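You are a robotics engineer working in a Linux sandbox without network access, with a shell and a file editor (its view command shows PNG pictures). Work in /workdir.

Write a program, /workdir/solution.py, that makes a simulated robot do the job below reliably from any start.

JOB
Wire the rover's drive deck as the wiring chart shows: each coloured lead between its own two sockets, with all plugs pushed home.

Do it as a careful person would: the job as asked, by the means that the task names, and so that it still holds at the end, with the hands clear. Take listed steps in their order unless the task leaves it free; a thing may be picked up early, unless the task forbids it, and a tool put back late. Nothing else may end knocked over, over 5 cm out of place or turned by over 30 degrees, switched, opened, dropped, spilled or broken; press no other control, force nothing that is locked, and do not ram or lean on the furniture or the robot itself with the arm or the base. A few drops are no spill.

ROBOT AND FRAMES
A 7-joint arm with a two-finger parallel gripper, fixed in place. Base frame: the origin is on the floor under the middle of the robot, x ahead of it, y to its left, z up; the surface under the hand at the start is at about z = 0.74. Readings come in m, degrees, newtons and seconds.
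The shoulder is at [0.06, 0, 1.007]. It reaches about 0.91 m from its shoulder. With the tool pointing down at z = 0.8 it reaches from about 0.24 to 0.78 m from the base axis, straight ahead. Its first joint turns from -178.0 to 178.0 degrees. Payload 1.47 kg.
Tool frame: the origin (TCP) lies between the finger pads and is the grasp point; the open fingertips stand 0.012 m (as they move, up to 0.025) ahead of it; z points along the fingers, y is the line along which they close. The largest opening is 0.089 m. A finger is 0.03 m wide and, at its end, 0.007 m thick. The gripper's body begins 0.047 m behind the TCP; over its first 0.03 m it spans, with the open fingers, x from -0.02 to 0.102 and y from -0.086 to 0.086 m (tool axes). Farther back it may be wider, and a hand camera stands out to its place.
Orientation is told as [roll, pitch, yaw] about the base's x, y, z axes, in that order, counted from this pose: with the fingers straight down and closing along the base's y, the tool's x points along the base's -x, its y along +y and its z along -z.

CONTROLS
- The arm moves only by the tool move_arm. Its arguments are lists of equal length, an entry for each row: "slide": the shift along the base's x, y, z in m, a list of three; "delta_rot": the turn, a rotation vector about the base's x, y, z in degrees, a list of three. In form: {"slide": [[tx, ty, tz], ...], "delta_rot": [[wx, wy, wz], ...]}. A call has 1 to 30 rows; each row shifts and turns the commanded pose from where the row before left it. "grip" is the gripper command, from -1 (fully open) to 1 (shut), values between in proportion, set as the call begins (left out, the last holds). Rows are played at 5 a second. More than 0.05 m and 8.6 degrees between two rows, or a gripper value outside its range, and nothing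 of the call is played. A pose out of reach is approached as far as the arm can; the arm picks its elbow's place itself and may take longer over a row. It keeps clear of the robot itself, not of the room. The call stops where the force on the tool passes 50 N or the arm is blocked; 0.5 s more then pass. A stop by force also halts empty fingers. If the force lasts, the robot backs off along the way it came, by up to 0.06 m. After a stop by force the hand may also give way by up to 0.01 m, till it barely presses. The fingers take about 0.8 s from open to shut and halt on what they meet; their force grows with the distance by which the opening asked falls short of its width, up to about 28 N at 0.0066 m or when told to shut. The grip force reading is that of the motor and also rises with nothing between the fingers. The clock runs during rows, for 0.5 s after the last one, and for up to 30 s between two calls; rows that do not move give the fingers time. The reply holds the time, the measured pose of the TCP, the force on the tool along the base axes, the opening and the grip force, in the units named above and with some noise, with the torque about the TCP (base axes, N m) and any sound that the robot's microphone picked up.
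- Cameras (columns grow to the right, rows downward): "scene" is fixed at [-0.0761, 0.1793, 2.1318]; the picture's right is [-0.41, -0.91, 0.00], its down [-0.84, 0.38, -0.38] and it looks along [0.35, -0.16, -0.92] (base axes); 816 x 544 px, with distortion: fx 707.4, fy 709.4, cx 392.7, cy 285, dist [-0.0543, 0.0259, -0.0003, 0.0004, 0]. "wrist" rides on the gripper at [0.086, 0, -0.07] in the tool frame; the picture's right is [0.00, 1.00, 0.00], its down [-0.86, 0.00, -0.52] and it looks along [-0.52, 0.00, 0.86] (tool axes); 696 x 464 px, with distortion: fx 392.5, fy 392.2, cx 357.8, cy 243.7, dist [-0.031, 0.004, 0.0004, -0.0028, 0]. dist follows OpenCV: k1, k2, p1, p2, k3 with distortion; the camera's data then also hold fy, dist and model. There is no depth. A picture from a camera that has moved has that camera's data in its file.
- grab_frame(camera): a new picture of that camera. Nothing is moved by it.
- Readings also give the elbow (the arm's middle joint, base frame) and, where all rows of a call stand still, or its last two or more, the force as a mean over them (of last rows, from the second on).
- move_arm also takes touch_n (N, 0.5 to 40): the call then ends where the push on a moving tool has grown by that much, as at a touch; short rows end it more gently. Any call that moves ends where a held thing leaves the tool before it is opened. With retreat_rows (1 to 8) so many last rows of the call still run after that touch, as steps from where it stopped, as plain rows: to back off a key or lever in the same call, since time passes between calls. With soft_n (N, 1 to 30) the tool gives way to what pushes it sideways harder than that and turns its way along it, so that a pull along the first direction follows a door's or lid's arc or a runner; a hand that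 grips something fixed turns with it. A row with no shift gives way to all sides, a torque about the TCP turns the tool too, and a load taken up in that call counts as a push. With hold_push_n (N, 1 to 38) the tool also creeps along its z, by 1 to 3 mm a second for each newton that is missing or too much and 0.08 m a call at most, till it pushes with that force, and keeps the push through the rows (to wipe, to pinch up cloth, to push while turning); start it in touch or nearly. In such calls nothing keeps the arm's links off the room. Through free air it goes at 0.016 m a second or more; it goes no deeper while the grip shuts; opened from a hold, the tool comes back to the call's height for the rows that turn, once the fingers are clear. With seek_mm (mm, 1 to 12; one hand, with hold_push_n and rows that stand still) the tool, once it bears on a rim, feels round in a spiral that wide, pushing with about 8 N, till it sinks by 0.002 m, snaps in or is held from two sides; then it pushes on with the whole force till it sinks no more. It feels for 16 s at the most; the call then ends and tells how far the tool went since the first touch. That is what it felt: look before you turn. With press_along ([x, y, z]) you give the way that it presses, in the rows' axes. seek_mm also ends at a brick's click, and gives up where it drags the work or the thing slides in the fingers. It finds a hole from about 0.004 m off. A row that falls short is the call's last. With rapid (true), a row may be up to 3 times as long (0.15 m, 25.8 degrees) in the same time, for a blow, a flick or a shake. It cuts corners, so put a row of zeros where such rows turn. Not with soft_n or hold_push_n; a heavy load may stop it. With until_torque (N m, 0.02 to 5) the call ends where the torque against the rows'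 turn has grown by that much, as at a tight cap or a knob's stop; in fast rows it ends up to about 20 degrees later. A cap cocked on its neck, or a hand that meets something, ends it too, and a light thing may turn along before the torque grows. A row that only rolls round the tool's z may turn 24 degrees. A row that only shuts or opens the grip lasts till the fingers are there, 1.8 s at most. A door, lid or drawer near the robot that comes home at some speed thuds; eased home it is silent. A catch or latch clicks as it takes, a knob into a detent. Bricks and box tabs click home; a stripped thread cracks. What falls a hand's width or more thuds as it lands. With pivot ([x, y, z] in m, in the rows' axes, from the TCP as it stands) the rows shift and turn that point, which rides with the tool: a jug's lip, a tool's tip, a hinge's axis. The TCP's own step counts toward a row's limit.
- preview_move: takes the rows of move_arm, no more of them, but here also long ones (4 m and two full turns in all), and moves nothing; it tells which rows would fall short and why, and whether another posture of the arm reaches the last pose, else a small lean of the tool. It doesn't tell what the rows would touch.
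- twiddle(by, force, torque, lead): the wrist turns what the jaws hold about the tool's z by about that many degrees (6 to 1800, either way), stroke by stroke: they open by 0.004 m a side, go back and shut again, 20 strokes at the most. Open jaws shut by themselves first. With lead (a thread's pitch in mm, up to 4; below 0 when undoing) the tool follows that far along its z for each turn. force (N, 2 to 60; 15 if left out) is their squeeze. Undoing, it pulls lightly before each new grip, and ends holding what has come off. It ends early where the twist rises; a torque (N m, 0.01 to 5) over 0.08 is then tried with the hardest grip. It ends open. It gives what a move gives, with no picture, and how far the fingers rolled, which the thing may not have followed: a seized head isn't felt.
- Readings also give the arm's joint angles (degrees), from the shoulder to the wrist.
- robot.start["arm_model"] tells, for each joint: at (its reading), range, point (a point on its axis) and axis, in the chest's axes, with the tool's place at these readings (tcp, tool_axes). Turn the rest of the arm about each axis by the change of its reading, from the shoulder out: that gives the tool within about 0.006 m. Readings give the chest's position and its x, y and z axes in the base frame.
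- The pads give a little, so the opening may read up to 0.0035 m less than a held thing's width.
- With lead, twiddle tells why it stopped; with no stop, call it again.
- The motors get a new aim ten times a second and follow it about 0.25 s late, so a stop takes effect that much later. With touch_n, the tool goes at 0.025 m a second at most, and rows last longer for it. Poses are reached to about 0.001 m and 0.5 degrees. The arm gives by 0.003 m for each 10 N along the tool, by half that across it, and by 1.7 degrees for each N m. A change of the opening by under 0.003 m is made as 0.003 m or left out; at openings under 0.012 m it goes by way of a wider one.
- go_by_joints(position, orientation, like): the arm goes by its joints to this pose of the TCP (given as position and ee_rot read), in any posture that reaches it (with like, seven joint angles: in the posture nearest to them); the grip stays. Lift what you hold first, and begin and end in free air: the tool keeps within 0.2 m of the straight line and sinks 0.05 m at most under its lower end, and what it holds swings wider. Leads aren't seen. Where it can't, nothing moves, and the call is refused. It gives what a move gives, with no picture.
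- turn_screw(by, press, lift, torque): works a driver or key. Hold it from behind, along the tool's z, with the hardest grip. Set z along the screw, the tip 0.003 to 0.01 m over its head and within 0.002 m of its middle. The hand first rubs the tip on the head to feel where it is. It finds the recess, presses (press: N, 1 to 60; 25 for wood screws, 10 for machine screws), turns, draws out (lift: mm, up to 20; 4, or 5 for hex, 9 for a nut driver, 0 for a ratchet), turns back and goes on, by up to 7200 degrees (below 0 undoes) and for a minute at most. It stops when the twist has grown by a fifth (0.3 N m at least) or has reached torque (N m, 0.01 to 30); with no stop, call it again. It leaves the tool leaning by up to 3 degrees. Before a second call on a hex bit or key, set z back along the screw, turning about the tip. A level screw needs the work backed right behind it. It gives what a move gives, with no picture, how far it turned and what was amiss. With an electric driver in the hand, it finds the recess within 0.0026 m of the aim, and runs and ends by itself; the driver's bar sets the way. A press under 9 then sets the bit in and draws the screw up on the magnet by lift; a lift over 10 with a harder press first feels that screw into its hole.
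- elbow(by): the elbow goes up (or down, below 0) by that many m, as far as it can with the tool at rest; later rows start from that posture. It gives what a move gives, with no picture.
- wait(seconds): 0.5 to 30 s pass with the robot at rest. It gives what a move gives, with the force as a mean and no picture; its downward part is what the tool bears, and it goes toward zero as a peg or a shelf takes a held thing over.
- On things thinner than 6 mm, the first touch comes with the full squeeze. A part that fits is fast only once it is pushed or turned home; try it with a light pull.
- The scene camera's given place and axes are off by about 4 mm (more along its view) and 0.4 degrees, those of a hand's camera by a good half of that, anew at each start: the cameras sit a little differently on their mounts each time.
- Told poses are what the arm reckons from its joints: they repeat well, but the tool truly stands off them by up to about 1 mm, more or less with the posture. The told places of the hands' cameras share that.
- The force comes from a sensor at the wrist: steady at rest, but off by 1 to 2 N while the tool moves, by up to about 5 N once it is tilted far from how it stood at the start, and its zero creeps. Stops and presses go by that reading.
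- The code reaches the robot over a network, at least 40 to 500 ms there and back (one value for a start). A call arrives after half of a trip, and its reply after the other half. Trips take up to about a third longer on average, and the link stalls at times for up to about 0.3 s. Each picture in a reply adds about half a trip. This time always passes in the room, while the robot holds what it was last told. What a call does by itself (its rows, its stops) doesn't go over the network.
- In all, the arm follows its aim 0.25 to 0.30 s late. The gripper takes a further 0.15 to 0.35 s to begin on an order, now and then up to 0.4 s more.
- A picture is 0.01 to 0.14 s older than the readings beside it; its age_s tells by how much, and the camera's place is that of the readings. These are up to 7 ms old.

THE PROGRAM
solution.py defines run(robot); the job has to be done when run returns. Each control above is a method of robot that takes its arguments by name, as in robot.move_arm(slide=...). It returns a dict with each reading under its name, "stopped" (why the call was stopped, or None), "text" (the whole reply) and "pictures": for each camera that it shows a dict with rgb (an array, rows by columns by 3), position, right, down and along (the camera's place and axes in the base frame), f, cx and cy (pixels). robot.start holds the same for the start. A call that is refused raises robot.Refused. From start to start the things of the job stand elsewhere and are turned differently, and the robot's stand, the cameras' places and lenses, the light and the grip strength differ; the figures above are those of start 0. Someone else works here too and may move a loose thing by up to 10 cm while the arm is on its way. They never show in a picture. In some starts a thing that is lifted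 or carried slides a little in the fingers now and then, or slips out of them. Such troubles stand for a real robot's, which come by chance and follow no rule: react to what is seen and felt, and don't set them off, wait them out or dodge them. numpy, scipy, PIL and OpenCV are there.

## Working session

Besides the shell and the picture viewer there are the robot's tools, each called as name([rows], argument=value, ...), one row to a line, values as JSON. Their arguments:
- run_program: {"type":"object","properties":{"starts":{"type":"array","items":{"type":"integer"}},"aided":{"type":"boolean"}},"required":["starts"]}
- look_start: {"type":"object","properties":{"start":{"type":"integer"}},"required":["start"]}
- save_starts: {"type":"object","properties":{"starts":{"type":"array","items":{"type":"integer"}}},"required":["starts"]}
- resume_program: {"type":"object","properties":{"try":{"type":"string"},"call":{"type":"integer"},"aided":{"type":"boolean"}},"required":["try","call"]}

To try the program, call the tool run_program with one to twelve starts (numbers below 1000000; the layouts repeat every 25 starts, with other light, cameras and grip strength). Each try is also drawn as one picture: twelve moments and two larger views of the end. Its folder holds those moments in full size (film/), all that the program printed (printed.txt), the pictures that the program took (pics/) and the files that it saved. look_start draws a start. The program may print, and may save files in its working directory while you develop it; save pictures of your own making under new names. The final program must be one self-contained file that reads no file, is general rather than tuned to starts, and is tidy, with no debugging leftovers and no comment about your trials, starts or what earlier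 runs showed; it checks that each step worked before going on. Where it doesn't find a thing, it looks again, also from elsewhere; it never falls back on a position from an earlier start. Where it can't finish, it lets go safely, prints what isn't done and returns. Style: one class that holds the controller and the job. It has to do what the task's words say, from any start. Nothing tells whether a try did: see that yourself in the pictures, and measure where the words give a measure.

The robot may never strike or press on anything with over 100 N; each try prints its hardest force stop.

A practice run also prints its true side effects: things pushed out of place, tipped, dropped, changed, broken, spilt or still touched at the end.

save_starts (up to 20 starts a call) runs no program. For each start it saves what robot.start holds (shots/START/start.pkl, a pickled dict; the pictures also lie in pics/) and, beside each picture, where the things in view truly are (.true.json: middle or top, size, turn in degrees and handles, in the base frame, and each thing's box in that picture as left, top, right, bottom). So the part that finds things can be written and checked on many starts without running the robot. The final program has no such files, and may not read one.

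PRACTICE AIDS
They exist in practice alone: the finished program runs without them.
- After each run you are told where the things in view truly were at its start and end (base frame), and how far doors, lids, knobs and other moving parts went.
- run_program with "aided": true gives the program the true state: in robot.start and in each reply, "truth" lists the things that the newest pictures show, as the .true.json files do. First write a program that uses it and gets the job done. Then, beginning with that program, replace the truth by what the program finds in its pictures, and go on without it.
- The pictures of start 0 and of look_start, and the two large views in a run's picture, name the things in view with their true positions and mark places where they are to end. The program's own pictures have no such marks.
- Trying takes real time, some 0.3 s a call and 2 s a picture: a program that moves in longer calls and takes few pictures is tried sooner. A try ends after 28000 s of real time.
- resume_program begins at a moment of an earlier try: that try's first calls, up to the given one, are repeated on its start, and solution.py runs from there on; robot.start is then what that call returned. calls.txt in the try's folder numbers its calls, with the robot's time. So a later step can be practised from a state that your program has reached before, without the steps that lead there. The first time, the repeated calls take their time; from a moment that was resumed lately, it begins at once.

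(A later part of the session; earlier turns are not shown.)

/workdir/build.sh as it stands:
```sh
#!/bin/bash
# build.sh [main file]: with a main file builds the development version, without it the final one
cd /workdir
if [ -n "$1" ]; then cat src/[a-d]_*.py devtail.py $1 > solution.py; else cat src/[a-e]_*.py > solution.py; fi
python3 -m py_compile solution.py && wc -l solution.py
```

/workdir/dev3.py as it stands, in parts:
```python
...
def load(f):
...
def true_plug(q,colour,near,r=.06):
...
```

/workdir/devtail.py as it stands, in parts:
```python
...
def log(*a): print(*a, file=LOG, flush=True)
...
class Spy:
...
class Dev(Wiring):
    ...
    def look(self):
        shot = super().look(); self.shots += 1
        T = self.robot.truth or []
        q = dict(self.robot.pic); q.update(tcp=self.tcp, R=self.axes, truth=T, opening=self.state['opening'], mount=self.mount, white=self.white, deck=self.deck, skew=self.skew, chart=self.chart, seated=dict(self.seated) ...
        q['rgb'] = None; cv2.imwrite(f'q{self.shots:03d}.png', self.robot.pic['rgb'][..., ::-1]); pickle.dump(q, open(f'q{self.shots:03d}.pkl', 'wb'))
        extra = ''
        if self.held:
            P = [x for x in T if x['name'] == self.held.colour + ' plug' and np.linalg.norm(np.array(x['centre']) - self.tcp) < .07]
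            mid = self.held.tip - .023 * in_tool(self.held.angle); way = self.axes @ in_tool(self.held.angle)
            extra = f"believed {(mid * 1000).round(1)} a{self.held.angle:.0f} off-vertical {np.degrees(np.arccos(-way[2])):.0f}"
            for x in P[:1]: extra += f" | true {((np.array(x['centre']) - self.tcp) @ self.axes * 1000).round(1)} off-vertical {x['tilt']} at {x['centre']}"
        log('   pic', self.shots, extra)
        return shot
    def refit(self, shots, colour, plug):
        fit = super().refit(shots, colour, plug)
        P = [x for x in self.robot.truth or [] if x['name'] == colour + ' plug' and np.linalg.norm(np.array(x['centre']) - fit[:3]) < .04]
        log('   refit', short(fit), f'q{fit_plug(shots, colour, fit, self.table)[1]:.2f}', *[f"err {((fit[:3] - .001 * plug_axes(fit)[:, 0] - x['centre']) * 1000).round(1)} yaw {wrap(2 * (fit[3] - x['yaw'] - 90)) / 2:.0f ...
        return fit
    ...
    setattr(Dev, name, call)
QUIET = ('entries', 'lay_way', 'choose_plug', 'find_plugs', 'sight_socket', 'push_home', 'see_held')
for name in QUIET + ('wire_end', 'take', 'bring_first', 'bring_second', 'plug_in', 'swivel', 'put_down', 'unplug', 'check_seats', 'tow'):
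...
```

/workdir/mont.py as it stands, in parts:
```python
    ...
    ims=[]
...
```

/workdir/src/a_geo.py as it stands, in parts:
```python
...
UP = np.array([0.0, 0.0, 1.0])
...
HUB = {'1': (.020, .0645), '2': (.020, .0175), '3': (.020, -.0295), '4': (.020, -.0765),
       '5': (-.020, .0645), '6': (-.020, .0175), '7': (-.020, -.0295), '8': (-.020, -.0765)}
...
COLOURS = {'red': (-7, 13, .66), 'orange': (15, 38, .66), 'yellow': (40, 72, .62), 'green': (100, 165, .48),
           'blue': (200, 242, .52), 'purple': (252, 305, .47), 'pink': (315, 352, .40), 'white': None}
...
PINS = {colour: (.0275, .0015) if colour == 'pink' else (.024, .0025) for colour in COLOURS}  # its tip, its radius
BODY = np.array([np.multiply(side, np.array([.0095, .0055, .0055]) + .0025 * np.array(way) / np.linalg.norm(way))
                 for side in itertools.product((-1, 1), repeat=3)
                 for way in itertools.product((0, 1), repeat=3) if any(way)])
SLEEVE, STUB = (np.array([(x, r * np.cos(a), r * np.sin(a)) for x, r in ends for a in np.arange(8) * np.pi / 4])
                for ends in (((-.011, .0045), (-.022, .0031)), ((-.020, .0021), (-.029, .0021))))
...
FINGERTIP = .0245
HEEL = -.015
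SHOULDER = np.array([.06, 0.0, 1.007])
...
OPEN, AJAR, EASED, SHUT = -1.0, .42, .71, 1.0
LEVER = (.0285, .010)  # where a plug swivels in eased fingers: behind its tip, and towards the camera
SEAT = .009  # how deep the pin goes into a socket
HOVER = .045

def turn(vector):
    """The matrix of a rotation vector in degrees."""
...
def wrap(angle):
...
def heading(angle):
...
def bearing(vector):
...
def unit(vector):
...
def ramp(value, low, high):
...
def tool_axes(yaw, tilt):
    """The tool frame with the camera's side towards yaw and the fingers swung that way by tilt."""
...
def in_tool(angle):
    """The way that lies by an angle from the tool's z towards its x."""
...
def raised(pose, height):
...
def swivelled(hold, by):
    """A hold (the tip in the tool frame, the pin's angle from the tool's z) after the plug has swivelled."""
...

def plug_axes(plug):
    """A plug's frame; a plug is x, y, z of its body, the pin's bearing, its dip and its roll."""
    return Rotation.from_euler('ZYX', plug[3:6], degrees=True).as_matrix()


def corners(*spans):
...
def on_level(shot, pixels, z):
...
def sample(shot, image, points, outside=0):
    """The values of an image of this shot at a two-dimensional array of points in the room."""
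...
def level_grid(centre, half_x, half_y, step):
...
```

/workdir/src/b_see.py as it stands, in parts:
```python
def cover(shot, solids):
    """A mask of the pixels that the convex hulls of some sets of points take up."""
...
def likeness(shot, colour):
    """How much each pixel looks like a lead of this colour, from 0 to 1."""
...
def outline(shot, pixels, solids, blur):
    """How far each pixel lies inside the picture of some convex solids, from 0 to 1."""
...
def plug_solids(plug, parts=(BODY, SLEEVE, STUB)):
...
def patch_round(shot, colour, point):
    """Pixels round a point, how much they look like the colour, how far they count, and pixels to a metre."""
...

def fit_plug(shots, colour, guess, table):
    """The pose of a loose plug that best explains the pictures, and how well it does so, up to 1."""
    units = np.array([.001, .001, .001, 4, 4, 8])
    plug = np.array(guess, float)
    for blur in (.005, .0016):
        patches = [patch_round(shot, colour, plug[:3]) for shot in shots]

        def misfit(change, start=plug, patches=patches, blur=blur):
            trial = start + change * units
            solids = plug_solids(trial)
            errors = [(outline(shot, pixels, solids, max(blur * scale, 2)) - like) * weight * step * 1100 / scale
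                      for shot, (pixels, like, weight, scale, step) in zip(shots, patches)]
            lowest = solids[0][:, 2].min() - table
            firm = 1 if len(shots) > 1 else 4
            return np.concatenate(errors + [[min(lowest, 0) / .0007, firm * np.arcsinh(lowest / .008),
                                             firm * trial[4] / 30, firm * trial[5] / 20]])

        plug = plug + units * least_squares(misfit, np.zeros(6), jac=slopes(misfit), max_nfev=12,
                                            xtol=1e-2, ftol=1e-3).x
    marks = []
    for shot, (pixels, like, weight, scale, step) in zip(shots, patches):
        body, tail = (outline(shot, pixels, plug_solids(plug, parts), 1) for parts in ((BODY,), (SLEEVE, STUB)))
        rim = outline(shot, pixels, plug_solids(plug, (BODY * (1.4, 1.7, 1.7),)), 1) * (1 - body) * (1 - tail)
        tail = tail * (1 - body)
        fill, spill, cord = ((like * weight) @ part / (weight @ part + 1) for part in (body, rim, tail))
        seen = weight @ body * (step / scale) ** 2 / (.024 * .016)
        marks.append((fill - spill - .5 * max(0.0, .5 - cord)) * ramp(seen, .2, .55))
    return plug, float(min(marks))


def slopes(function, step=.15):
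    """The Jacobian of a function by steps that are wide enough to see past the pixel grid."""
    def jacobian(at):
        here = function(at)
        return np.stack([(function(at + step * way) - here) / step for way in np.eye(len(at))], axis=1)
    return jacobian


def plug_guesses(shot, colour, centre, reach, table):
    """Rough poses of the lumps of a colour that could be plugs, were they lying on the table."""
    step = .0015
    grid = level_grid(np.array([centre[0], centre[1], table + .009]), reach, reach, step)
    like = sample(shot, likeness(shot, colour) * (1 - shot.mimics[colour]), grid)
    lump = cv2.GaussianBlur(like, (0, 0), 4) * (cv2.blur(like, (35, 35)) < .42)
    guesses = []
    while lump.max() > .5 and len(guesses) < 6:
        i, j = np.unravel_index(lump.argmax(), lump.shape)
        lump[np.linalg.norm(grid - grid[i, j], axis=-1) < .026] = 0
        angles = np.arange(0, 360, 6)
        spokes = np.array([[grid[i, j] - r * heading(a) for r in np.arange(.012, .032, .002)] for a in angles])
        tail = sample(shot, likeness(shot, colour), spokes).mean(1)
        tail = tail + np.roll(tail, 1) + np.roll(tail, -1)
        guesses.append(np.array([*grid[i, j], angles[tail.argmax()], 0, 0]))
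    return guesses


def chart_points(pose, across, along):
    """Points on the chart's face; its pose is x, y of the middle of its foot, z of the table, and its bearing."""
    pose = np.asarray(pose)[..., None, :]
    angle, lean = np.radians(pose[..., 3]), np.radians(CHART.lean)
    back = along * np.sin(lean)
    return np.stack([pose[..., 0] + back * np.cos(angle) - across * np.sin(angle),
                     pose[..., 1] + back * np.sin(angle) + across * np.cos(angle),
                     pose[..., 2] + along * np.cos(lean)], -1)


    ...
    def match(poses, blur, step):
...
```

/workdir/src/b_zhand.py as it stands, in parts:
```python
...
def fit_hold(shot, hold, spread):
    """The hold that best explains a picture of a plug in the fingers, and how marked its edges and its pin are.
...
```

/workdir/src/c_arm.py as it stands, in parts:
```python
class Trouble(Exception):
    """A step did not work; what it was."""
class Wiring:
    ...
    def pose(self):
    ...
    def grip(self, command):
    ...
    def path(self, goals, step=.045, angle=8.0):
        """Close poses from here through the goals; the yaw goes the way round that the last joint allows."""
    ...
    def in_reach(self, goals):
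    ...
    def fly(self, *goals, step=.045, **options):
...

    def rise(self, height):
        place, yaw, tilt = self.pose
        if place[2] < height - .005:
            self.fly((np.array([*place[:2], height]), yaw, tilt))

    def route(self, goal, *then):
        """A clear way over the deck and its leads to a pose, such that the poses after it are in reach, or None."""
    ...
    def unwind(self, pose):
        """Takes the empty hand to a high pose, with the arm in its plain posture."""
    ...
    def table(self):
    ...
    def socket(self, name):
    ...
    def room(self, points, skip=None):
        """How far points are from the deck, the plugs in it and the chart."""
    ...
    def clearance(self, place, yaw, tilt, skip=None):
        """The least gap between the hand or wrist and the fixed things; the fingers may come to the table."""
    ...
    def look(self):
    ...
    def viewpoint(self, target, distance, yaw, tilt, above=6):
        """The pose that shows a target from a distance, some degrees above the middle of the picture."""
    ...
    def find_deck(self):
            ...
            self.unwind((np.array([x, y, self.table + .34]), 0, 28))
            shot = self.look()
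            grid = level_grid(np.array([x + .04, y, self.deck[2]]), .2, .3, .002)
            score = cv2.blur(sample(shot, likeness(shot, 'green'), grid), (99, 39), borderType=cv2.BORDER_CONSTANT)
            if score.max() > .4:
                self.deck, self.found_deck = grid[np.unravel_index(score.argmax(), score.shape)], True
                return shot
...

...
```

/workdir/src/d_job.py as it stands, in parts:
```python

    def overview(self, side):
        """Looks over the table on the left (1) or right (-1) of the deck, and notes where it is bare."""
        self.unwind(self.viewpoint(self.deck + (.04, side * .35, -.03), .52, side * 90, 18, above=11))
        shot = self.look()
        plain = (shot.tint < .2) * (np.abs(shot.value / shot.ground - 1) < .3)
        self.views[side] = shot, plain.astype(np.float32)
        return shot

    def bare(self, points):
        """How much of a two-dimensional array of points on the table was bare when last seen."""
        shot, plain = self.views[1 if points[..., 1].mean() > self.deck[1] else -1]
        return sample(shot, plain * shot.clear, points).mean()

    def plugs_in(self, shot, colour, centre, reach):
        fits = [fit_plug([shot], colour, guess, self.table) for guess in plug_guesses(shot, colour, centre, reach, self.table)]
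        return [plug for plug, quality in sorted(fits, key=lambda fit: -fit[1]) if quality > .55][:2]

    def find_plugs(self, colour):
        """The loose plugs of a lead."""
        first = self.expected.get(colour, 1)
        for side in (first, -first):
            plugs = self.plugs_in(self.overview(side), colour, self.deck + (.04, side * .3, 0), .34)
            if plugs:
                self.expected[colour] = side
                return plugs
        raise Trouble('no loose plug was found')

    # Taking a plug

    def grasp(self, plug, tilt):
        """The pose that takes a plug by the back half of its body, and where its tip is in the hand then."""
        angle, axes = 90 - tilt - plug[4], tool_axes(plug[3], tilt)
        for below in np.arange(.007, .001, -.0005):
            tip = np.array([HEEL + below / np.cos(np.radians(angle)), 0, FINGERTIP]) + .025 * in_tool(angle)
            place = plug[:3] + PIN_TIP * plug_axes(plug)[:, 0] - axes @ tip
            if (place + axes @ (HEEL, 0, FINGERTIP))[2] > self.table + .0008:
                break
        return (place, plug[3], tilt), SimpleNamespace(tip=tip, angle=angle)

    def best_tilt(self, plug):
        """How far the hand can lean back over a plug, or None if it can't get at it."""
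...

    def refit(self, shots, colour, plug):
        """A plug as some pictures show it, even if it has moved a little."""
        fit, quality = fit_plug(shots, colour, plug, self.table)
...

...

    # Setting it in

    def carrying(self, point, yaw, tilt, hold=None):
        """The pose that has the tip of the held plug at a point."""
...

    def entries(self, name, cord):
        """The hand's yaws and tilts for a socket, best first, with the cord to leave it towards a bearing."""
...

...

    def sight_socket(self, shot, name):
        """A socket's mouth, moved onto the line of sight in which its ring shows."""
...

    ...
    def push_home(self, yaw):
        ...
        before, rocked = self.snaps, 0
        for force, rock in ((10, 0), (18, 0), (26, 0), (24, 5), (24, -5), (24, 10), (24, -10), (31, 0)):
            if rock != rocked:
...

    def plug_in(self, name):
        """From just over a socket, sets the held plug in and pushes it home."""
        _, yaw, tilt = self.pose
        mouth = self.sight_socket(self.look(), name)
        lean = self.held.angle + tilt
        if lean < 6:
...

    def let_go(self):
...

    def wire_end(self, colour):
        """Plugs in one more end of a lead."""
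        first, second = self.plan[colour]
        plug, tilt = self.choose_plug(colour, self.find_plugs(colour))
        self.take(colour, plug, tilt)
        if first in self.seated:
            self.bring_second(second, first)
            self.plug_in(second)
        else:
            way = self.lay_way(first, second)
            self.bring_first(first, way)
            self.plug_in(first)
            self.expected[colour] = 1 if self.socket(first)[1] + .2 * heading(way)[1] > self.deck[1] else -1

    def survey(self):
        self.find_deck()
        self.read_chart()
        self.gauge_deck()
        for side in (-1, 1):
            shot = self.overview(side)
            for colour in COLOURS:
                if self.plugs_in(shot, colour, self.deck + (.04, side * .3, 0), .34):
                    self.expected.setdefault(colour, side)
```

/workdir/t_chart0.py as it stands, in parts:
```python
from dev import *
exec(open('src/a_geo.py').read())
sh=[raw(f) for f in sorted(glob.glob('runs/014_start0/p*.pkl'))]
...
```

```bash
cd /workdir && python3 - <<'EOF'
s=open('src/b_see.py').read()
a=s.index('def fit_plug'); b=s.index('def slopes')
s=s[:a]+'''def fit_plug(shots, colour, guess, table):
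    """The pose of a loose plug that best explains the pictures, and how well it does so, up to 1."""
    units = np.array([.001, .001, .001, 4, 4, 8])
    plug = np.array(guess, float)
    for blur, flat in ((.005, False), (.0016, False), (.0016, True)):
        if flat and (abs(plug[4]) > 8 or plug[2] > table + .0115):
            break
        patches = [patch_round(shot, colour, plug[:3]) for shot in shots]

        def misfit(change, start=plug, patches=patches, blur=blur, flat=flat):
            trial = start + change * units
            solids = plug_solids(trial)
            errors = [(outline(shot, pixels, solids, max(blur * scale, 2)) - like) * weight * step * 1100 / scale
                      for shot, (pixels, like, weight, scale, step) in zip(shots, patches)]
            length, radius = PINS[colour]
            lowest = min(solids[0][:, 2].min(), trial[2] - (length - radius) * np.sin(np.radians(trial[4])) - radius) - table
            firm = 300 if flat else 1 if len(shots) > 1 else 3
            return np.concatenate(errors + [[min(lowest, 0) / .0007, firm * np.arcsinh(lowest / .008),
                                             firm * trial[4] / 60, firm * trial[5] / 20]])

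        plug = plug + units * least_squares(misfit, np.zeros(6), jac=slopes(misfit), max_nfev=12,
                                            xtol=1e-2, ftol=1e-3).x
    marks = []
    for shot, (pixels, like, weight, scale, step) in zip(shots, patches):
        body, tail = (outline(shot, pixels, plug_solids(plug, parts), 1) for parts in ((BODY,), (SLEEVE, STUB)))
        rim = outline(shot, pixels, plug_solids(plug, (BODY * (1.4, 1.7, 1.7),)), 1) * (1 - body) * (1 - tail)
        tail = tail * (1 - body)
        fill, spill, cord = ((like * weight) @ part / (weight @ part + 1) for part in (body, rim, tail))
        seen = min(weight @ body / (.024 * .016), weight @ rim / (.024 * .016)) * (step / scale) ** 2
        marks.append((fill - spill - .5 * max(0.0, .5 - cord)) * ramp(seen, .2, .55))
    return plug, float(min(marks))


def locate_plug(shots, colour, lump, table):
    """The best fit of a plug, lying, tail up or standing, to a lump of its colour in the last picture."""
    sight = unit(lump - shots[-1].place)
    fits = []
    for dip in (0, 30, 65):
        rest = table + max(.008, .003 + .021 * np.sin(np.radians(dip)))
        heights = rest + (np.arange(0, .05, .004) if len(shots) > 1 else np.zeros(1))
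        plugs = np.array([(*(lump + sight * (z - lump[2]) / sight[2]), yaw, dip, 0) for z in heights for yaw in range(0, 360, 10)])
        spine = plugs[:, None, :3] - np.arange(-.008, .032, .003)[:, None] * plug_axes(plugs.T)[:, None, :, 0]
        score = sum(sample(shot, cv2.blur(likeness(shot, colour), (3, 3)), spine).mean(1) for shot in shots)
        fits.append(fit_plug(shots, colour, plugs[score.argmax()], table))
        if fits[-1][1] > .85 or fits[-1][1] < .2:
            break
    return max(fits, key=lambda fit: fit[1])


'''+s[b:]
a=s.index('def plug_guesses'); b=s.index('def chart_points')
s=s[:a]+'''def lumps(shot, colour, centre, reach, table):
    """Where patches of a colour that could be plugs show on the table, within reach of a point."""
    grid = level_grid(np.array([centre[0], centre[1], table + .009]), reach, reach, .0015)
    like = sample(shot, likeness(shot, colour) * (1 - shot.mimics[colour]), grid)
    lump = cv2.GaussianBlur(like, (0, 0), 4) * (cv2.blur(like, (35, 35)) < .42)
    found = []
    while lump.max() > .45 and len(found) < 6:
        found.append(grid[np.unravel_index(lump.argmax(), lump.shape)])
        lump[np.linalg.norm(grid - found[-1], axis=-1) < .026] = 0
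    return found


'''+s[b:]
open('src/b_see.py','w').write(s)
s=open('src/a_geo.py').read()
s=s.replace("Rotation.from_euler('ZYX', plug[3:6], degrees=True)","Rotation.from_euler('ZYX', plug[3:6].T, degrees=True)")
s=s.replace('''def plug_axes(plug):''','''def segment_distance(points, start, end):
    """The level distance of points from a line between two places."""
    offset, line = (points - start)[..., :2], (end - start)[:2]
    return np.linalg.norm(offset - np.clip(offset @ line / (line @ line), 0, 1)[..., None] * line, axis=-1)


def plug_axes(plug):''')
open('src/a_geo.py','w').write(s)
EOF
cat > t_loc.py <<'EOF'
from dev3 import *
for run,ns,c in (('017_start0',(21,22,23),'white'),('017_start0',(25,26),'white'),('017_start0',(11,12),'white'),('017_start0',(42,43),'pink'),('017_start2',(19,),'white'),('017_start5',(18,),'red')):
    L=[load(f'runs/{run}/q{n:03d}.pkl') for n in ns]
    for k in range(1,len(L)+1):
        w,s,q=L[k-1]; S=[l[1] for l in L[:k]]; t=time.time()
        for lump in lumps(s,c,w.deck,.45,w.table):
            p,ql=locate_plug(S,c,lump,w.table); T=true_plug(q,c,p[:3],.04)
            print(run,ns[:k],p.round(3),round(ql,2),f'{time.time()-t:.1f}s',*([((p[:3]-T['centre'])*1000).round(),T['yaw']+90,90-T['tilt']] if T else []))
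EOF
python3 t_loc.py
```

```text
017_start0 (21,) [  0.394  -0.265   0.752 277.52   15.848  -2.499] 0.65 0.3s [ -1.   6. -10.] 92.0 72
017_start0 (21,) [ -0.033   0.009   0.753 306.222  -7.756 -16.277] 0.41 0.4s
017_start0 (21,) [ -0.038   0.014   0.75  131.837  11.336   9.33 ] 0.35 0.5s
017_start0 (21, 22) [  0.463  -0.239   0.763 166.936  18.732  -4.821] 0.1 0.6s
017_start0 (21, 22) [ 0.484 -0.237  0.757  3.193 -8.966 -4.019] 0.14 0.9s
017_start0 (21, 22) [ 0.395 -0.271  0.762 98.265 74.772 12.118] 0.49 2.8s [-0. -0.  0.] 92.0 72
017_start0 (21, 22, 23) [  0.398  -0.273   0.763 380.635  77.397  53.976] 0.3 4.6s [0. 2. 4.] 110.0 51
017_start0 (21, 22, 23) [ 0.43  -0.184  0.806 96.362 19.89  -4.354] -0.15 5.2s
017_start0 (21, 22, 23) [  0.451  -0.131   0.748 278.669  -0.023   0.012] -0.25 5.8s
017_start0 (21, 22, 23) [  0.433  -0.11    0.76  137.321 -22.344 -24.017] -0.09 6.4s [ 18.  18. -27.] 85.0 86
017_start0 (25,) [  0.465  -0.349   0.75  283.831  10.858  24.381] 0.87 0.2s [ 3. -1. -6.] 106.0 24
017_start0 (25, 26) [  0.462  -0.349   0.756 289.348  22.683  24.204] 0.84 4.2s [ 0. -1.  0.] 106.0 24
017_start0 (11,) [  0.617   0.185   0.752 351.081  21.405 -24.726] 0.8 0.6s [-0. -1.  4.] 7.0 0
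017_start0 (11, 12) [  0.763   0.073   0.753 365.589 -35.05   13.021] 0.0 0.8s
017_start0 (11, 12) [ 0.617  0.185  0.748  5.987  0.049 -0.009] 0.72 5.9s [-0. -1. -0.] 7.0 0
017_start0 (11, 12) [  0.697   0.104   0.812 192.842  14.182  28.828] -0.0 6.6s
017_start0 (11, 12) [  0.732   0.067   0.795 266.598   3.915  40.273] -0.0 7.7s
017_start0 (11, 12) [  0.669   0.007   0.752 154.771   5.484  19.543] -0.0 8.0s
017_start0 (11, 12) [  0.704   0.077   0.756 195.689  17.031  29.137] -0.0 8.6s
017_start0 (42,) [  0.361  -0.264   0.752 169.269 -19.639   5.721] 0.94 0.3s
017_start0 (42, 43) [  0.36   -0.266   0.756 144.335  29.96   24.125] 0.93 1.2s
017_start0 (42, 43) [  0.414  -0.164   0.754 292.851  28.362  18.894] -0.0 2.6s
017_start5 (18,) [ 0.462  0.2    0.75  12.175 15.302 -4.949] 0.87 0.2s [  1.   1. -10.] -63.0 48
```

```bash
cd /workdir && python3 - <<'EOF'
s=open('src/d_job.py').read()
a=s.index("    def overview"); b=s.index("    # Setting it in")
s=s[:a]+'''    def overview(self, side):
        """Looks over the table on the left (1) or right (-1) of the deck, and notes where it is bare."""
        self.unwind(self.viewpoint(self.deck + (.04, side * .33, -.03), .52, side * 90, 18, above=13))
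        shot = self.look()
        plain = (shot.tint < .2) * (np.abs(shot.value / shot.ground - 1) < .3)
        self.views[side] = shot, plain.astype(np.float32)
        return shot

    def bare(self, points):
        """How much of a two-dimensional array of points on the table was bare when last seen."""
        shot, plain = self.views[1 if points[..., 1].mean() > self.deck[1] else -1]
        return sample(shot, plain * shot.clear, points).mean()

    def anchor(self, colour):
        """The socket in which a lead has one end, or None."""
        return next((name for name, own in self.seated.items() if own == colour), None)

    def plugs_in(self, shot, colour):
        """The loose plugs of a lead that a picture shows."""
        anchor = self.anchor(colour)
        centre, reach = (self.socket(anchor), .29) if anchor else (on_level(shot, (shot.lens[0, 2], 180), self.table), .34)
        fits = [locate_plug([shot], colour, lump, self.table) for lump in lumps(shot, colour, centre, reach, self.table)]
        fits = sorted((fit for fit in fits if fit[1] > (.3 if anchor else .55)), key=lambda fit: -fit[1])
        return [plug for plug, _ in fits[:1 if anchor else 2]]

    def find_plugs(self, colour):
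        """The loose plugs of a lead, and the picture that shows them."""
        first = self.expected.get(colour, 1)
        for side in (first, -first):
            shot = self.overview(side)
            plugs = self.plugs_in(shot, colour)
            if plugs:
                self.expected[colour] = side
                return plugs, shot
        for yaw in (first * 50, -first * 50, first * 130, -first * 130):
            self.unwind(self.viewpoint(self.deck + .14 * heading(yaw), .4, yaw, 25, above=10))
            shot = self.look()
            plugs = self.plugs_in(shot, colour)
            if plugs:
                return plugs, shot
        raise Trouble('no loose plug was found')

    # Taking a plug

    def grasp(self, colour, plug, angle):
        """How to take a plug by the back half of its body, with its pin at an angle to the fingers."""
        pin, anchor = plug_axes(plug)[:, 0], self.anchor(colour)
        yaw = bearing(plug[:3] - self.socket(anchor)) if anchor and pin[2] < -.8 else bearing(pin)
        tilt = np.degrees(np.arctan2(pin @ heading(yaw), -pin[2])) - angle
        axes = tool_axes(yaw, tilt)
        for below in np.arange(.007, .001, -.0005):
            middle = np.array([HEEL + below / np.cos(np.radians(angle)), 0, FINGERTIP]) + .001 * in_tool(angle)
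            place = plug[:3] - axes @ middle
            if (place + axes @ (HEEL, 0, FINGERTIP))[2] > self.table + .0008:
                break
        return SimpleNamespace(pose=(place, yaw, tilt), angle=angle, plug=plug, back=-axes @ in_tool(-38),
                               before=(place - .07 * axes @ in_tool(-38), yaw, tilt))

    def best_grasp(self, colour, plug):
        """The grasp that there is room for which leaves least to swivel, or None."""
        for angle in (30, 34, 24, 18, 44, 50, 56, 62, 68):
            grasp = self.grasp(colour, plug, angle)
            if -25 < grasp.pose[2] < 61 and self.clearance(*grasp.pose) > 0 and self.route(grasp.before, grasp.pose):
                return grasp
        return None

    def crowding(self, shot, colour, plug):
        """How much of the room that the fingers need beside a plug is taken by other leads."""
        places = corners(np.arange(-.022, .013, .002), (-.019, -.016, -.013, -.01, .01, .013, .016, .019), (-.005,))
        points = (plug[:3] + places @ turn([0, 0, plug[3]]).T)[None]
        return np.max([sample(shot, likeness(shot, other), points) for other in COLOURS if other != colour], axis=0).mean()

    def relocate(self, shots, colour, plug):
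        """A plug as the last pictures show it, even if it has moved."""
        best = fit_plug(shots, colour, plug, self.table)
        for views in (shots, shots[-1:]):
            if best[1] < (.8 if views is shots else .4):
                near = sorted(lumps(shots[-1], colour, plug, .13, self.table), key=lambda lump: np.linalg.norm(lump - plug[:3]))
                best = max([best] + [locate_plug(views, colour, lump, self.table) for lump in near[:1 if views is shots else 3]],
                           key=lambda fit: fit[1])
        if best[1] < .35:
            raise Trouble('the plug is not where it was')
        return best[0]

    def close_in(self, colour, plug, shot):
        """Looks at a plug from aside and from over it, and returns its grasp with the hand just before it."""
        grasp = self.best_grasp(colour, plug) or self.grasp(colour, plug, 60)
        place, yaw, tilt = grasp.pose
        sides = [(place + .14 * UP + side * .12 * heading(yaw + 90), yaw, np.clip(tilt, 25, 42)) for side in (-1, 1)]
        for side in sorted(sides, key=lambda side: -np.linalg.norm(side[0] - self.deck)):
            goals = self.route(side)
            if goals:
                self.fly(*goals, grip=AJAR)
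                shot, earlier = self.look(), shot
                plug = self.relocate([earlier, shot], colour, plug)
                break
        for _ in range(4):
            grasp = self.best_grasp(colour, plug)
            if grasp is None:
                raise Trouble('the plug is out of reach')
            place, yaw, tilt = self.pose
            off, turned = np.linalg.norm(grasp.before[0] - place), max(abs(wrap(grasp.pose[1] - yaw)), abs(grasp.pose[2] - tilt))
            if off < .015 and turned < 15:
                return grasp
            self.fly(*([grasp.before] if off < .17 and turned < 35 else self.route(grasp.before)), grip=AJAR)
            plug = self.relocate([shot, self.look()], colour, plug)
        raise Trouble('the plug does not keep still')

    def take(self, colour):
        plugs, shot = self.find_plugs(colour)

        def cost(plug):
            grasp = self.best_grasp(colour, plug)
            return 200 * self.crowding(shot, colour, plug) + (grasp.angle if grasp else 200)

        grasp = self.close_in(colour, min(plugs, key=cost) if len(plugs) > 1 else plugs[0], shot)
        place, yaw, tilt = grasp.pose
        self.fly((place + .03 * grasp.back, yaw, tilt), (place + .012 * grasp.back, yaw, tilt), grasp.pose, step=.025)
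        self.grip(SHUT)
        if not .0135 < self.state['opening'] < .0178:
            self.grip(AJAR)
            self.fly(grasp.before)
            raise Trouble('the fingers did not close on the plug')
        middle = (grasp.plug[:3] - self.tcp) @ self.axes * (1, 0, 1)
        self.held = SimpleNamespace(colour=colour, tip=middle + PINS[colour][0] * in_tool(grasp.angle), angle=grasp.angle)
        self.fly(raised(grasp.pose, .04))
        self.see_held(self.look())

    def see_held(self, shot):
        found, marked, _ = fit_hold(shot, self.held, (.003, .0005, 1))
        if marked < 3.5:
            raise Trouble('the plug is not seen in the fingers')
        self.held = found

'''+s[b:]
a=s.index("    def entries"); b=s.index("    def sight_socket")
s=s[:a]+'''    def arches(self):
        """The ends of the leads that are done."""
        return [[self.socket(name) for name in ends] for ends in self.plan.values() if all(name in self.seated for name in ends)]

    def entries(self, name, cord):
        """The hand's yaws and tilts for a socket, best first, with the cord to leave it towards a bearing."""
        mouth, options = self.socket(name), []
        seat = mouth - (PINS[self.held.colour][0] - PROUD) * UP
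        now = self.path([self.pose])[0][1]
        for yaw in bearing(mouth - SHOULDER) + np.arange(-150, 151, 15):
            hand = mouth + np.outer((.04, .08, .11, .14), heading(yaw))
            cost = ((wrap(yaw + 180 - cord) / 22) ** 2 + abs(yaw - now) / 40
                    + sum(3 * ramp(segment_distance(hand, *ends), .05, .02).sum() for ends in self.arches()))
            for lean in (0, 14, 19, 24, 29, 34, 40, 46):
                tilt = lean - self.held.angle
                poses = self.carrying(mouth, yaw, tilt), self.carrying(seat, yaw, tilt, swivelled(self.held, lean))
                if tilt > -36 and min(self.clearance(*pose) for pose in poses) > 0:
                    options.append((cost + lean + 8 * (lean > 0), yaw, tilt))
                    break
        return [option[1:] for option in sorted(options)]

    def lay_way(self, name, partner):
        """The bearing from a socket in which its lead's other end is best left on the table."""
        mouth = self.socket(name)

        def cost(angle):
            way = heading(angle)
            end = (mouth + .22 * way) * (1, 1, 0) + self.table * UP
            line = mouth + np.arange(.03, .19, .01)[:, None] * way + .035 * UP
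            return (60 * (1 - self.bare(level_grid(end, .045, .045, .005)))
                    + 2000 * max(0, .05 - self.room(end[None] + .02 * UP)[0]) + 1000 * max(0, .025 - self.room(line).min())
                    + sum(4 * ramp(segment_distance(line, *ends), .03, .01).sum() for ends in self.arches())
                    + 2000 * max(0, self.deck[0] - .15 - end[0])
                    + abs(wrap(angle - bearing(self.socket(partner) - mouth))) / 8)

        return min(range(-170, 180, 5), key=cost)

    def passable(self, goals):
        """Whether the hand can go through some poses without meeting anything fixed."""
        return min(self.clearance(*pose) for pose in self.path(goals, .06, 15)) > 0 and self.in_reach(goals)

    def bring_first(self, name, way):
        """Lifts the whole lead and trails it to a socket, so that its other end is left lying on the table."""
        mouth, out = self.socket(name), heading(way)
        crossing = (mouth[1] + .2 * out[1] - self.deck[1]) * (self.tcp[1] - self.deck[1]) < 0
        height = self.table + (.40 if crossing else .30)
        place, yaw, tilt = self.pose
        self.fly((np.array([*(place - .08 * heading(yaw))[:2], height]), yaw, min(tilt, 10)))
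        for yaw, tilt in self.entries(name, way)[:10]:
            for lay in ((way + 180, 45), (way + 180, 25), (yaw, 25), (yaw, 0)):
                start = mouth + .22 * out
                goals = [self.carrying(np.array([*start[:2], height - .02]), lay[0], 0),
                         self.carrying(start + .17 * UP, *lay), self.carrying(mouth + .06 * out + .12 * UP, *lay),
                         self.carrying(mouth + .02 * out + .07 * UP, *lay), self.carrying(mouth + HOVER * UP, yaw, tilt)]
                if (abs(wrap(lay[0] - bearing(start - SHOULDER))) < 160 and abs(wrap(lay[0] - bearing(mouth - SHOULDER))) < 160
                        and self.passable(goals + [self.carrying(mouth, yaw, tilt)])):
                    return self.fly(*goals)
        raise Trouble('the socket is out of reach')

    def bring_second(self, name, anchor):
        """Carries a plug whose other end is plugged in to its socket, keeping the cord slack."""
        mouth, anchor = self.socket(name), self.socket(anchor)
        place, yaw, tilt = self.pose
        out = (place + self.axes @ self.held.tip - anchor) * (1, 1, 0)
        lift = self.carrying(anchor + min(.17, np.linalg.norm(out)) * unit(out) + .12 * UP, yaw, min(tilt, 10))
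        for yaw, tilt in self.entries(name, bearing(anchor - mouth))[:12]:
            goals = [lift, self.carrying(mouth + .12 * UP, yaw, tilt), self.carrying(mouth + HOVER * UP, yaw, tilt)]
            if self.passable(goals + [self.carrying(mouth, yaw, tilt)]):
                return self.fly(*goals)
        raise Trouble('the socket is out of reach')

'''+s[b:]
s=s.replace("""        mouth = self.sight_socket(self.look(), name)
""","""        shot = self.look()
        mouth = self.sight_socket(shot, name)
        self.see_held(shot)
""")
s=s.replace("for force, rock in ((10, 0), (18, 0), (26, 0),","for force, rock in ((12, 0), (24, 0),")
a=s.index("    def wire_end"); b=s.index("    def survey")
s=s[:a]+'''    def wire_end(self, colour):
        """Plugs in one more end of a lead."""
        first, second = self.plan[colour]
        self.take(colour)
        if first in self.seated:
            self.bring_second(second, first)
            self.plug_in(second)
        else:
            way = self.lay_way(first, second)
            self.bring_first(first, way)
            self.plug_in(first)
            self.expected[colour] = 1 if self.socket(first)[1] + .2 * heading(way)[1] > self.deck[1] else -1

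    def order(self):
        """The leads from the middle of the hub outwards, but none before one whose socket it would cover."""
        order = []
        for colour in sorted(self.plan, key=lambda colour: abs(HUB[self.plan[colour][0]][1])):
            ends = [self.socket(name) for name in self.plan[colour]]
            order += [other for other, names in self.plan.items() if other != colour and
                      min(segment_distance(self.socket(name), *ends) for name in names) < .018] + [colour]
        return list(dict.fromkeys(order))

'''+s[b:]
s=s.replace("if self.plugs_in(shot, colour, self.deck + (.04, side * .3, 0), .34):\n                    self.expected.setdefault(colour, side)","if colour not in self.expected and self.plugs_in(shot, colour):\n                    self.expected[colour] = side")
open('src/d_job.py','w').write(s)
s=open('src/a_geo.py').read()
s=s.replace("SEAT = .009  # how deep the pin goes into a socket\n","PROUD = .015  # how far the middle of a seated plug's body stands over its socket\n")
open('src/a_geo.py','w').write(s)
s=open('src/c_arm.py').read()
s=s.replace("""    def rise(self, height):
        place, yaw, tilt = self.pose
        if place[2] < height - .005:
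            self.fly((np.array([*place[:2], height]), yaw, tilt))""","""    def rise(self, height, **options):
        place, yaw, tilt = self.pose
        if place[2] < height - .03:
            self.fly((np.array([*place[:2], height]), yaw, tilt), **options)""")
open('src/c_arm.py','w').write(s)
s=open('devtail.py').read()
s=s.replace("mid = self.held.tip - .023 * in_tool","mid = self.held.tip - (PINS[self.held.colour][0] - .001) * in_tool")
s=s.replace("""    def refit(self, shots, colour, plug):
        fit = super().refit(shots, colour, plug)""","""    def see_held(self, shot):
        a = self.held; b = fit_hold(shot, a, (.003, .003, 10)); r = super().see_held(shot)
        log('   held moved', ((self.held.tip - a.tip) * 1000).round(1), f'free angle {b[0].angle:.0f} marks {b[1]:.1f} {b[2]:.2f}')
        return r
    def relocate(self, shots, colour, plug):
        t = time.process_time(); fit = super().relocate(shots, colour, plug); t = time.process_time() - t""")
s=s.replace("f'q{fit_plug(shots, colour, fit, self.table)[1]:.2f}'","f'{t:.1f}s'")
s=s.replace("QUIET = ('entries', 'lay_way', 'choose_plug', 'find_plugs', 'sight_socket', 'push_home', 'see_held')","QUIET = ('entries', 'lay_way', 'find_plugs', 'push_home')")
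open('devtail.py','w').write(s)
EOF
cat > m1.py <<'EOF'
def run(robot):
    w = Dev(Spy(robot))
    try:
        w.survey()
        log('deck', w.deck, w.skew, w.mount, w.chart, w.order(), w.expected)
        for c in w.order():
            for attempt in range(4):
                if all(n in w.seated for n in w.plan[c]): break
                try: w.wire_end(c)
                except Trouble as e:
                    if w.held:
                        if w.anchor(c) is None or w.tcp[2] > .82:
                            yaw = w.pose[1]; base = w.socket(w.anchor(c) or w.plan[c][0]); way = w.lay_way(w.anchor(c) or w.plan[c][0], w.plan[c][1])
                            if abs(wrap(way - bearing(base - SHOULDER))) < 155: yaw = way
                            w.fly(w.carrying(base + .14 * UP + .08 * heading(way), yaw, 0), w.carrying(base + .22 * heading(way) - .015 * UP, yaw, 30))
                        w.let_go()
    except Exception: log(traceback.format_exc())
    if not w.held:
        w.unwind(w.viewpoint(w.deck, .4, 0, 35)); w.look()
    print(w.seated)
EOF
./build.sh m1.py
```

```text
1117 solution.py
```

run_program(starts=[0,2,5,7], aided=true)

```text
start 0: the program ran to its end; ended at 817 s after 636 calls; force stops 0; side effects: none; picture: runs/018_start0/film.png
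truly, at the start (base frame, m): red lead middle [0.419, 0.299, 0.744]; red plug middle [0.283, 0.282, 0.748], turned -83.0 degrees; red plug middle [0.555, 0.316, 0.748], turned -83.0 degrees; yellow lead middle [0.437, -0.398, 0.744]; yellow plug middle [0.573, -0.396, 0.748], turned -89.0 degrees; blue lead middle [0.362, 0.364, 0.744]; blue plug middle [0.225, 0.362, 0.748], turned -89.0 degrees; blue plug middle [0.499, 0.366, 0.748], turned -89.0 degrees; white lead middle [0.481, 0.17, 0.744]; white plug middle [0.346, 0.154, 0.748], turned -84.0 degrees; white plug middle [0.617, 0.186, 0.748], turned -83.0 degrees; green lead middle [0.375, -0.265, 0.744]; green plug middle [0.512, -0.266, 0.748], turned -87.0 degrees; orange lead middle [0.407, 0.23, 0.744]; orange plug middle [0.271, 0.216, 0.748], turned -84.0 degrees; orange plug middle [0.543, 0.245, 0.748], turned -84.0 degrees
truly, at the end (base frame, m): red lead middle [0.382, 0.045, 0.802]; red plug middle [0.414, 0.014, 0.787], turned 78.0 degrees; red plug middle [0.405, 0.105, 0.786], turned 1.0 degrees; yellow lead middle [0.451, -0.022, 0.829]; yellow plug middle [0.483, -0.062, 0.786], turned 51.0 degrees; yellow plug middle [0.415, -0.033, 0.786], turned 175.0 degrees; blue lead middle [0.348, -0.121, 0.831]; blue plug middle [0.307, -0.172, 0.787], turned -50.0 degrees; blue plug middle [0.415, -0.08, 0.787], turned 16.0 degrees; white lead middle [0.438, -0.162, 0.858]; white plug middle [0.482, -0.172, 0.787], turned 53.0 degrees; white plug middle [0.415, -0.127, 0.786], turned -80.0 degrees; green lead middle [0.436, 0.029, 0.853]; green plug middle [0.483, 0.047, 0.787], turned 35.0 degrees; green plug middle [0.375, 0.015, 0.789], turned 63.0 degrees; orange lead middle [0.325,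 0.011, 0.84]
{'6': 'orange', 'RR': 'orange', '2': 'yellow', 'LM': 'yellow', '8': 'pink', 'RADIO': 'pink', '3': 'blue', 'RF': 'blue', '1': 'red', 'BATTERY': 'red', '5': 'green', 'LR': 'green', '4': 'white', 'LF': 'white'}

start 2: the program ran to its end; ended at 732 s after 667 calls; force stops 0; side effects: none; picture: runs/018_start2/film.png
truly, at the start (base frame, m): red lead middle [0.469, 0.252, 0.744]; red plug middle [0.334, 0.275, 0.748], turned -100.0 degrees; red plug middle [0.603, 0.229, 0.748], turned -100.0 degrees; yellow lead middle [0.522, -0.328, 0.744]; yellow plug middle [0.386, -0.314, 0.748], turned -96.0 degrees; yellow plug middle [0.658, -0.341, 0.748], turned -96.0 degrees; blue lead middle [0.414, 0.332, 0.744]; blue plug middle [0.282, 0.365, 0.748], turned -104.0 degrees; blue plug middle [0.547, 0.298, 0.748], turned -104.0 degrees; white lead middle [0.436, 0.128, 0.744]; white plug middle [0.3, 0.147, 0.748], turned -98.0 degrees; white plug middle [0.571, 0.11, 0.748], turned -98.0 degrees; green lead middle [0.362, -0.309, 0.744]; green plug middle [0.225, -0.314, 0.748], turned -88.0 degrees; green plug middle [0.498, -0.305, 0.748], turned -88.0 degrees; orange lead middle [0.37, 0.197, 0.744]
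truly, at the end (base frame, m): red lead middle [0.374, -0.003, 0.815]; red plug middle [0.415, -0.036, 0.786], turned 85.0 degrees; red plug middle [0.404, 0.055, 0.788], turned -3.0 degrees; yellow lead middle [0.408, 0.004, 0.792]; yellow plug middle [0.435, 0.123, 0.756], turned 167.0 degrees; yellow plug middle [0.415, -0.082, 0.787], turned -178.0 degrees; blue lead middle [0.357, -0.169, 0.831]; blue plug middle [0.415, -0.13, 0.787], turned -81.0 degrees; blue plug middle [0.307, -0.222, 0.786], turned 139.0 degrees; white lead middle [0.466, -0.266, 0.763]; white plug middle [0.57, -0.281, 0.749], turned -35.0 degrees; white plug middle [0.406, -0.162, 0.781], turned 178.0 degrees; green lead middle [0.433, -0.002, 0.855]; green plug middle [0.375, -0.035, 0.787], turned -22.0 degrees; green plug middle [0.483, -0.002, 0.786], turned -60.0 degrees; orange lead middle [0.358, 0.006, 0.792]
{'6': 'orange', '2': 'yellow', '8': 'pink', 'RADIO': 'pink', '3': 'blue', 'RF': 'blue', '1': 'red', 'BATTERY': 'red', '5': 'green', 'LR': 'green'}

start 5: the program ran to its end; ended at 745 s after 781 calls; force stops 0; side effects: none; picture: runs/018_start5/film.png
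truly, at the start (base frame, m): red lead middle [0.478, 0.344, 0.744]; red plug middle [0.341, 0.35, 0.748], turned -93.0 degrees; red plug middle [0.614, 0.338, 0.748], turned -93.0 degrees; yellow lead middle [0.469, -0.349, 0.744]; yellow plug middle [0.332, -0.354, 0.748], turned -88.0 degrees; yellow plug middle [0.605, -0.345, 0.748], turned -88.0 degrees; blue lead middle [0.49, 0.455, 0.744]; blue plug middle [0.355, 0.435, 0.748], turned -82.0 degrees; blue plug middle [0.626, 0.474, 0.748], turned -82.0 degrees; white lead middle [0.503, 0.22, 0.744]; white plug middle [0.367, 0.209, 0.748], turned -85.0 degrees; white plug middle [0.639, 0.232, 0.748], turned -85.0 degrees; green lead middle [0.562, -0.25, 0.744]; green plug middle [0.43, -0.212, 0.748], turned -106.0 degrees; green plug middle [0.694, -0.287, 0.748], turned -103.0 degrees; orange lead middle [0.568, 0.248, 0.744]
truly, at the end (base frame, m): red lead middle [0.504, 0.126, 0.856]; red plug middle [0.505, 0.155, 0.787], turned -175.0 degrees; red plug middle [0.515, 0.064, 0.787], turned -157.0 degrees; yellow lead middle [0.601, 0.035, 0.772]; yellow plug middle [0.511, 0.018, 0.791], turned -129.0 degrees; yellow plug middle [0.694, 0.1, 0.748], turned -87.0 degrees; blue lead middle [0.469, -0.09, 0.849]; blue plug middle [0.407, -0.122, 0.787], turned -49.0 degrees; blue plug middle [0.515, -0.029, 0.787], turned 11.0 degrees; white lead middle [0.53, -0.111, 0.854]; white plug middle [0.515, -0.077, 0.786], turned 96.0 degrees; white plug middle [0.582, -0.121, 0.787], turned 138.0 degrees; green lead middle [0.513, 0.087, 0.85]; green plug middle [0.583, 0.098, 0.786], turned 117.0 degrees; green plug middle [0.475, 0.064, 0.787], turned -96.0 degrees; orange lead middle [0.572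, 0.236, 0.744]
{'2': 'yellow', '8': 'pink', 'RADIO': 'pink', '3': 'blue', 'RF': 'blue', '7': 'purple', 'RM': 'purple', '1': 'red', 'BATTERY': 'red', '5': 'green', 'LR': 'green', '4': 'white', 'LF': 'white'}

start 7: the program ran to its end; ended at 742 s after 562 calls; force stops 0; side effects: none; picture: runs/018_start7/film.png
truly, at the start (base frame, m): red lead middle [0.606, 0.334, 0.744]; red plug middle [0.47, 0.32, 0.748], turned -84.0 degrees; red plug middle [0.742, 0.348, 0.748], turned -84.0 degrees; yellow lead middle [0.657, -0.376, 0.744]; yellow plug middle [0.525, -0.411, 0.748], turned -76.0 degrees; yellow plug middle [0.788, -0.336, 0.748], turned -73.0 degrees; blue lead middle [0.528, 0.37, 0.744]; blue plug middle [0.392, 0.368, 0.748], turned -89.0 degrees; blue plug middle [0.665, 0.372, 0.748], turned -89.0 degrees; white lead middle [0.547, 0.2, 0.744]; white plug middle [0.41, 0.201, 0.748], turned -90.0 degrees; white plug middle [0.683, 0.199, 0.748], turned -90.0 degrees; green lead middle [0.535, -0.273, 0.744]; green plug middle [0.399, -0.255, 0.748], turned -97.0 degrees; green plug middle [0.67, -0.291, 0.748], turned -97.0 degrees; orange lead middle [0.614, 0.225, 0.744]
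truly, at the end (base frame, m): red lead middle [0.569, 0.106, 0.814]; red plug middle [0.613, 0.207, 0.756], turned 153.0 degrees; red plug middle [0.565, 0.014, 0.786], turned -148.0 degrees; yellow lead middle [0.656, -0.372, 0.744]; yellow plug middle [0.526, -0.411, 0.748], turned -72.0 degrees; yellow plug middle [0.788, -0.336, 0.748], turned -73.0 degrees; blue lead middle [0.501, -0.095, 0.828]; blue plug middle [0.457, -0.171, 0.787], turned -38.0 degrees; blue plug middle [0.565, -0.08, 0.787], turned -25.0 degrees; white lead middle [0.63, -0.127, 0.786]; white plug middle [0.678, -0.242, 0.756], turned 28.0 degrees; white plug middle [0.59, 0.002, 0.792], turned 20.0 degrees; green lead middle [0.592, 0.008, 0.817]; green plug middle [0.633, 0.048, 0.786], turned 140.0 degrees; green plug middle [0.525, 0.014, 0.787], turned 167.0 degrees; orange lead middle [0.543, 0.103, 0.784]
{'3': 'blue', 'RF': 'blue', '7': 'purple', 'RM': 'purple', '1': 'red', '5': 'green', 'LR': 'green'}
```

```bash
cd /workdir && cat > sumup.py <<'EOF'
import sys,re,glob
for d in sorted(sum((glob.glob(f'/workdir/runs/{r}*') for r in sys.argv[1:]),[])):
    out=[];cur=None;n=0;pic=0;t=0
    for l in open(d+'/log.txt'):
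        m=re.match(r'  (\d+) t(\d+)',l)
        if m: n=int(m.group(1)); t=m.group(2)
        m=re.match(r'   pic (\d+)',l)
        if m: pic=int(m.group(1))
        if l.startswith('wire_end ['): cur=[l.split()[1][1:4],f'c{n}']; out.append(cur)
        elif cur is None: continue
        elif l.startswith('plug_in ['): cur.append('>'+l.split()[1][1:-1])
        elif l.startswith('swivel ['): cur.append('sw'+l.split()[1][1:].split('.')[0])
        elif ' !! ' in l and not l.startswith('wire_end'): cur.append(f"!!{l.split()[0]}:{l.split('!! ')[1].strip()[4:]}(c{n},p{pic})")
        elif 'heard' in l: cur.append(re.search(r'heard: (\w+)',l).group(1)+(re.search(r'hold=(\d+)',l) or [0,''])[1])
        elif 'stopped in' in l: cur.append(f'STOP(c{n})')
        elif re.match(r'(put_down|unplug|tow|check_seats|recover) \[',l): cur.append(l.split()[0])
        elif 'Error' in l: cur.append(l.strip())
    print('==',d.split('/')[-1],'t',t); print(' | '.join(' '.join(c) for c in out))
EOF
python3 sumup.py 018; python3 mont.py v/m.png 2 800 $(for s in 0 2 5 7; do ls runs/018_start$s/q*.png | tail -1; done)
```

```text
== 018_start0 t 817
ora c18 >6 snap14 | ora c60 >RR snap24 | yel c91 >2 snap24 | yel c120 >LM snap24 | pin c145 >8 STOP(c169) STOP(c171) STOP(c173) STOP(c174) STOP(c180) snap14 | pin c187 >RADIO snap24 | blu c212 >3 snap31 | blu c257 >RF snap24 | pur c282 !!bring_first:hand fell short(c299,p84) | pur c302 !!take:fingers did not close on the plug(c320,p89) | pur c320 !!take:plug is out of reach(c329,p93) | pur c329 !!take:plug is out of reach(c339,p97) | red c339 >1 snap24 | red c376 >BATTERY snap24 | gre c402 >5 sw13 !!plug_in:plug did not go home(c451,p127) | gre c455 >5 sw14 !!plug_in:plug did not go home(c503,p142) | gre c507 >5 sw14 snap24 | gre c541 >LR sw13 snap24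 | whi c577 >4 snap24 | whi c608 >LF snap24
== 018_start2 t 731
ora c18 >6 snap24 | ora c48 >RR !!plug_in:plug did not go home(c87,p28) | ora c90 !!take:fingers did not close on the plug(c104,p31) | ora c104 !!take:fingers did not close on the plug(c119,p34) | yel c119 >2 snap24 | yel c149 >LM !!plug_in:plug did not go home(c188,p53) | yel c191 !!take:plug does not keep still(c208,p59) | yel c208 !!take:plug does not keep still(c227,p65) | pin c227 >8 snap24 | pin c259 >RADIO snap24 | blu c284 !!bring_first:hand fell short(c306,p83) | blu c309 >3 sw33 snap24 | blu c347 >RF snap24 | pur c372 !!bring_first:hand fell short(c390,p104) | pur c394 !!take:plug is out of reach(c402,p108) | pur c402 !!take:plug is out of reach(c412,p112) | pur c412 !!take:plug is out of reach(c422,p116) | red c422 >1 snap24 | red c453 >BATTERY snap24 | gre c479 >5 sw14 snap24 | gre c513 >LR snap24 | whi c538 !!bring_first:socket is out of reach(c555,p150) | whi c579 !!take:plug is out of reach(c592,p152) | whi c592 !!take:plug is out of reach(c629,p154) | whi c629 !!take:plug is out of reach(c653,p156)
== 018_start5 t 745
ora c18 !!take:plug is not where it was(c65,p12) | ora c65 !!take:plug is out of reach(c112,p15) | ora c112 !!take:plug is not where it was(c133,p17) | ora c133 !!take:plug is not where it was(c147,p19) | yel c147 !!bring_first:socket is out of reach(c165,p23) | yel c206 !!bring_first:socket is out of reach(c223,p28) | yel c264 >2 snap14 | yel c311 !!take:plug is out of reach(c316,p43) | pin c316 >8 snap24 | pin c347 >RADIO snap24 | blu c372 >3 snap31 | blu c419 >RF !!plug_in:plug is not seen in the fingers(c435,p74) | blu c439 >RF snap24 | pur c464 >7 sw14 snap24 | pur c506 >RM snap24 | red c531 >1 snap24 | red c560 >BATTERY snap14 | gre c591 >5 sw14 snap24 | gre c626 >LR snap24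 | whi c651 !!bring_first:socket is out of reach(c668,p135) | whi c712 >4 snap24 | whi c748 >LF sw19 snap24
== 018_start7 t 742
ora c18 >6 pop !!plug_in:plug did not go home(c64,p21) | ora c67 !!take:hand fell short(c80,p23) | ora c80 !!find_plugs:hand fell short(c81,p23) !!take:hand fell short(c81,p23) | ora c81 !!find_plugs:hand fell short(c82,p23) !!take:hand fell short(c82,p23) | yel c82 !!find_plugs:hand fell short(c83,p23) !!take:hand fell short(c83,p23) | yel c83 !!find_plugs:hand fell short(c84,p23) !!take:hand fell short(c84,p23) | yel c84 !!find_plugs:hand fell short(c85,p23) !!take:hand fell short(c85,p23) | yel c85 !!find_plugs:hand fell short(c86,p23) !!take:hand fell short(c86,p23) | pin c86 !!find_plugs:hand fell short(c87,p23) !!take:hand fell short(c87,p23) | pin c87 !!find_plugs:hand fell short(c88,p23) !!take:hand fell short(c88,p23) | pin c88 !!find_plugs:hand fell short(c89,p23) !!take:hand fell short(c89,p23) | pin c89 >8 !!plug_in:plug did not go home(c135,p35) | blu c138 >3 snap24 | blu c167 >RF snap24 | pur c192 >7 snap24 | pur c232 >RM snap24 | red c257 >1 snap24 | red c289 >BATTERY !!plug_in:plug did not go home(c328,p84) | red c331 !!take:fingers did not close on the plug(c345,p87) | red c345 !!take:fingers did not close on the plug(c360,p90) | gre c360 !!bring_first:socket is out of reach(c378,p94) | gre c419 >5 snap24 | gre c451 >LR snap24 | whi c479 !!bring_first:socket is out of reach(c499,p115) | whi c541 !!take:plug is not where it was(c545,p117) | whi c545 !!take:plug is not where it was(c551,p119) | whi c551 !!take:plug is not where it was(c557,p121)
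```

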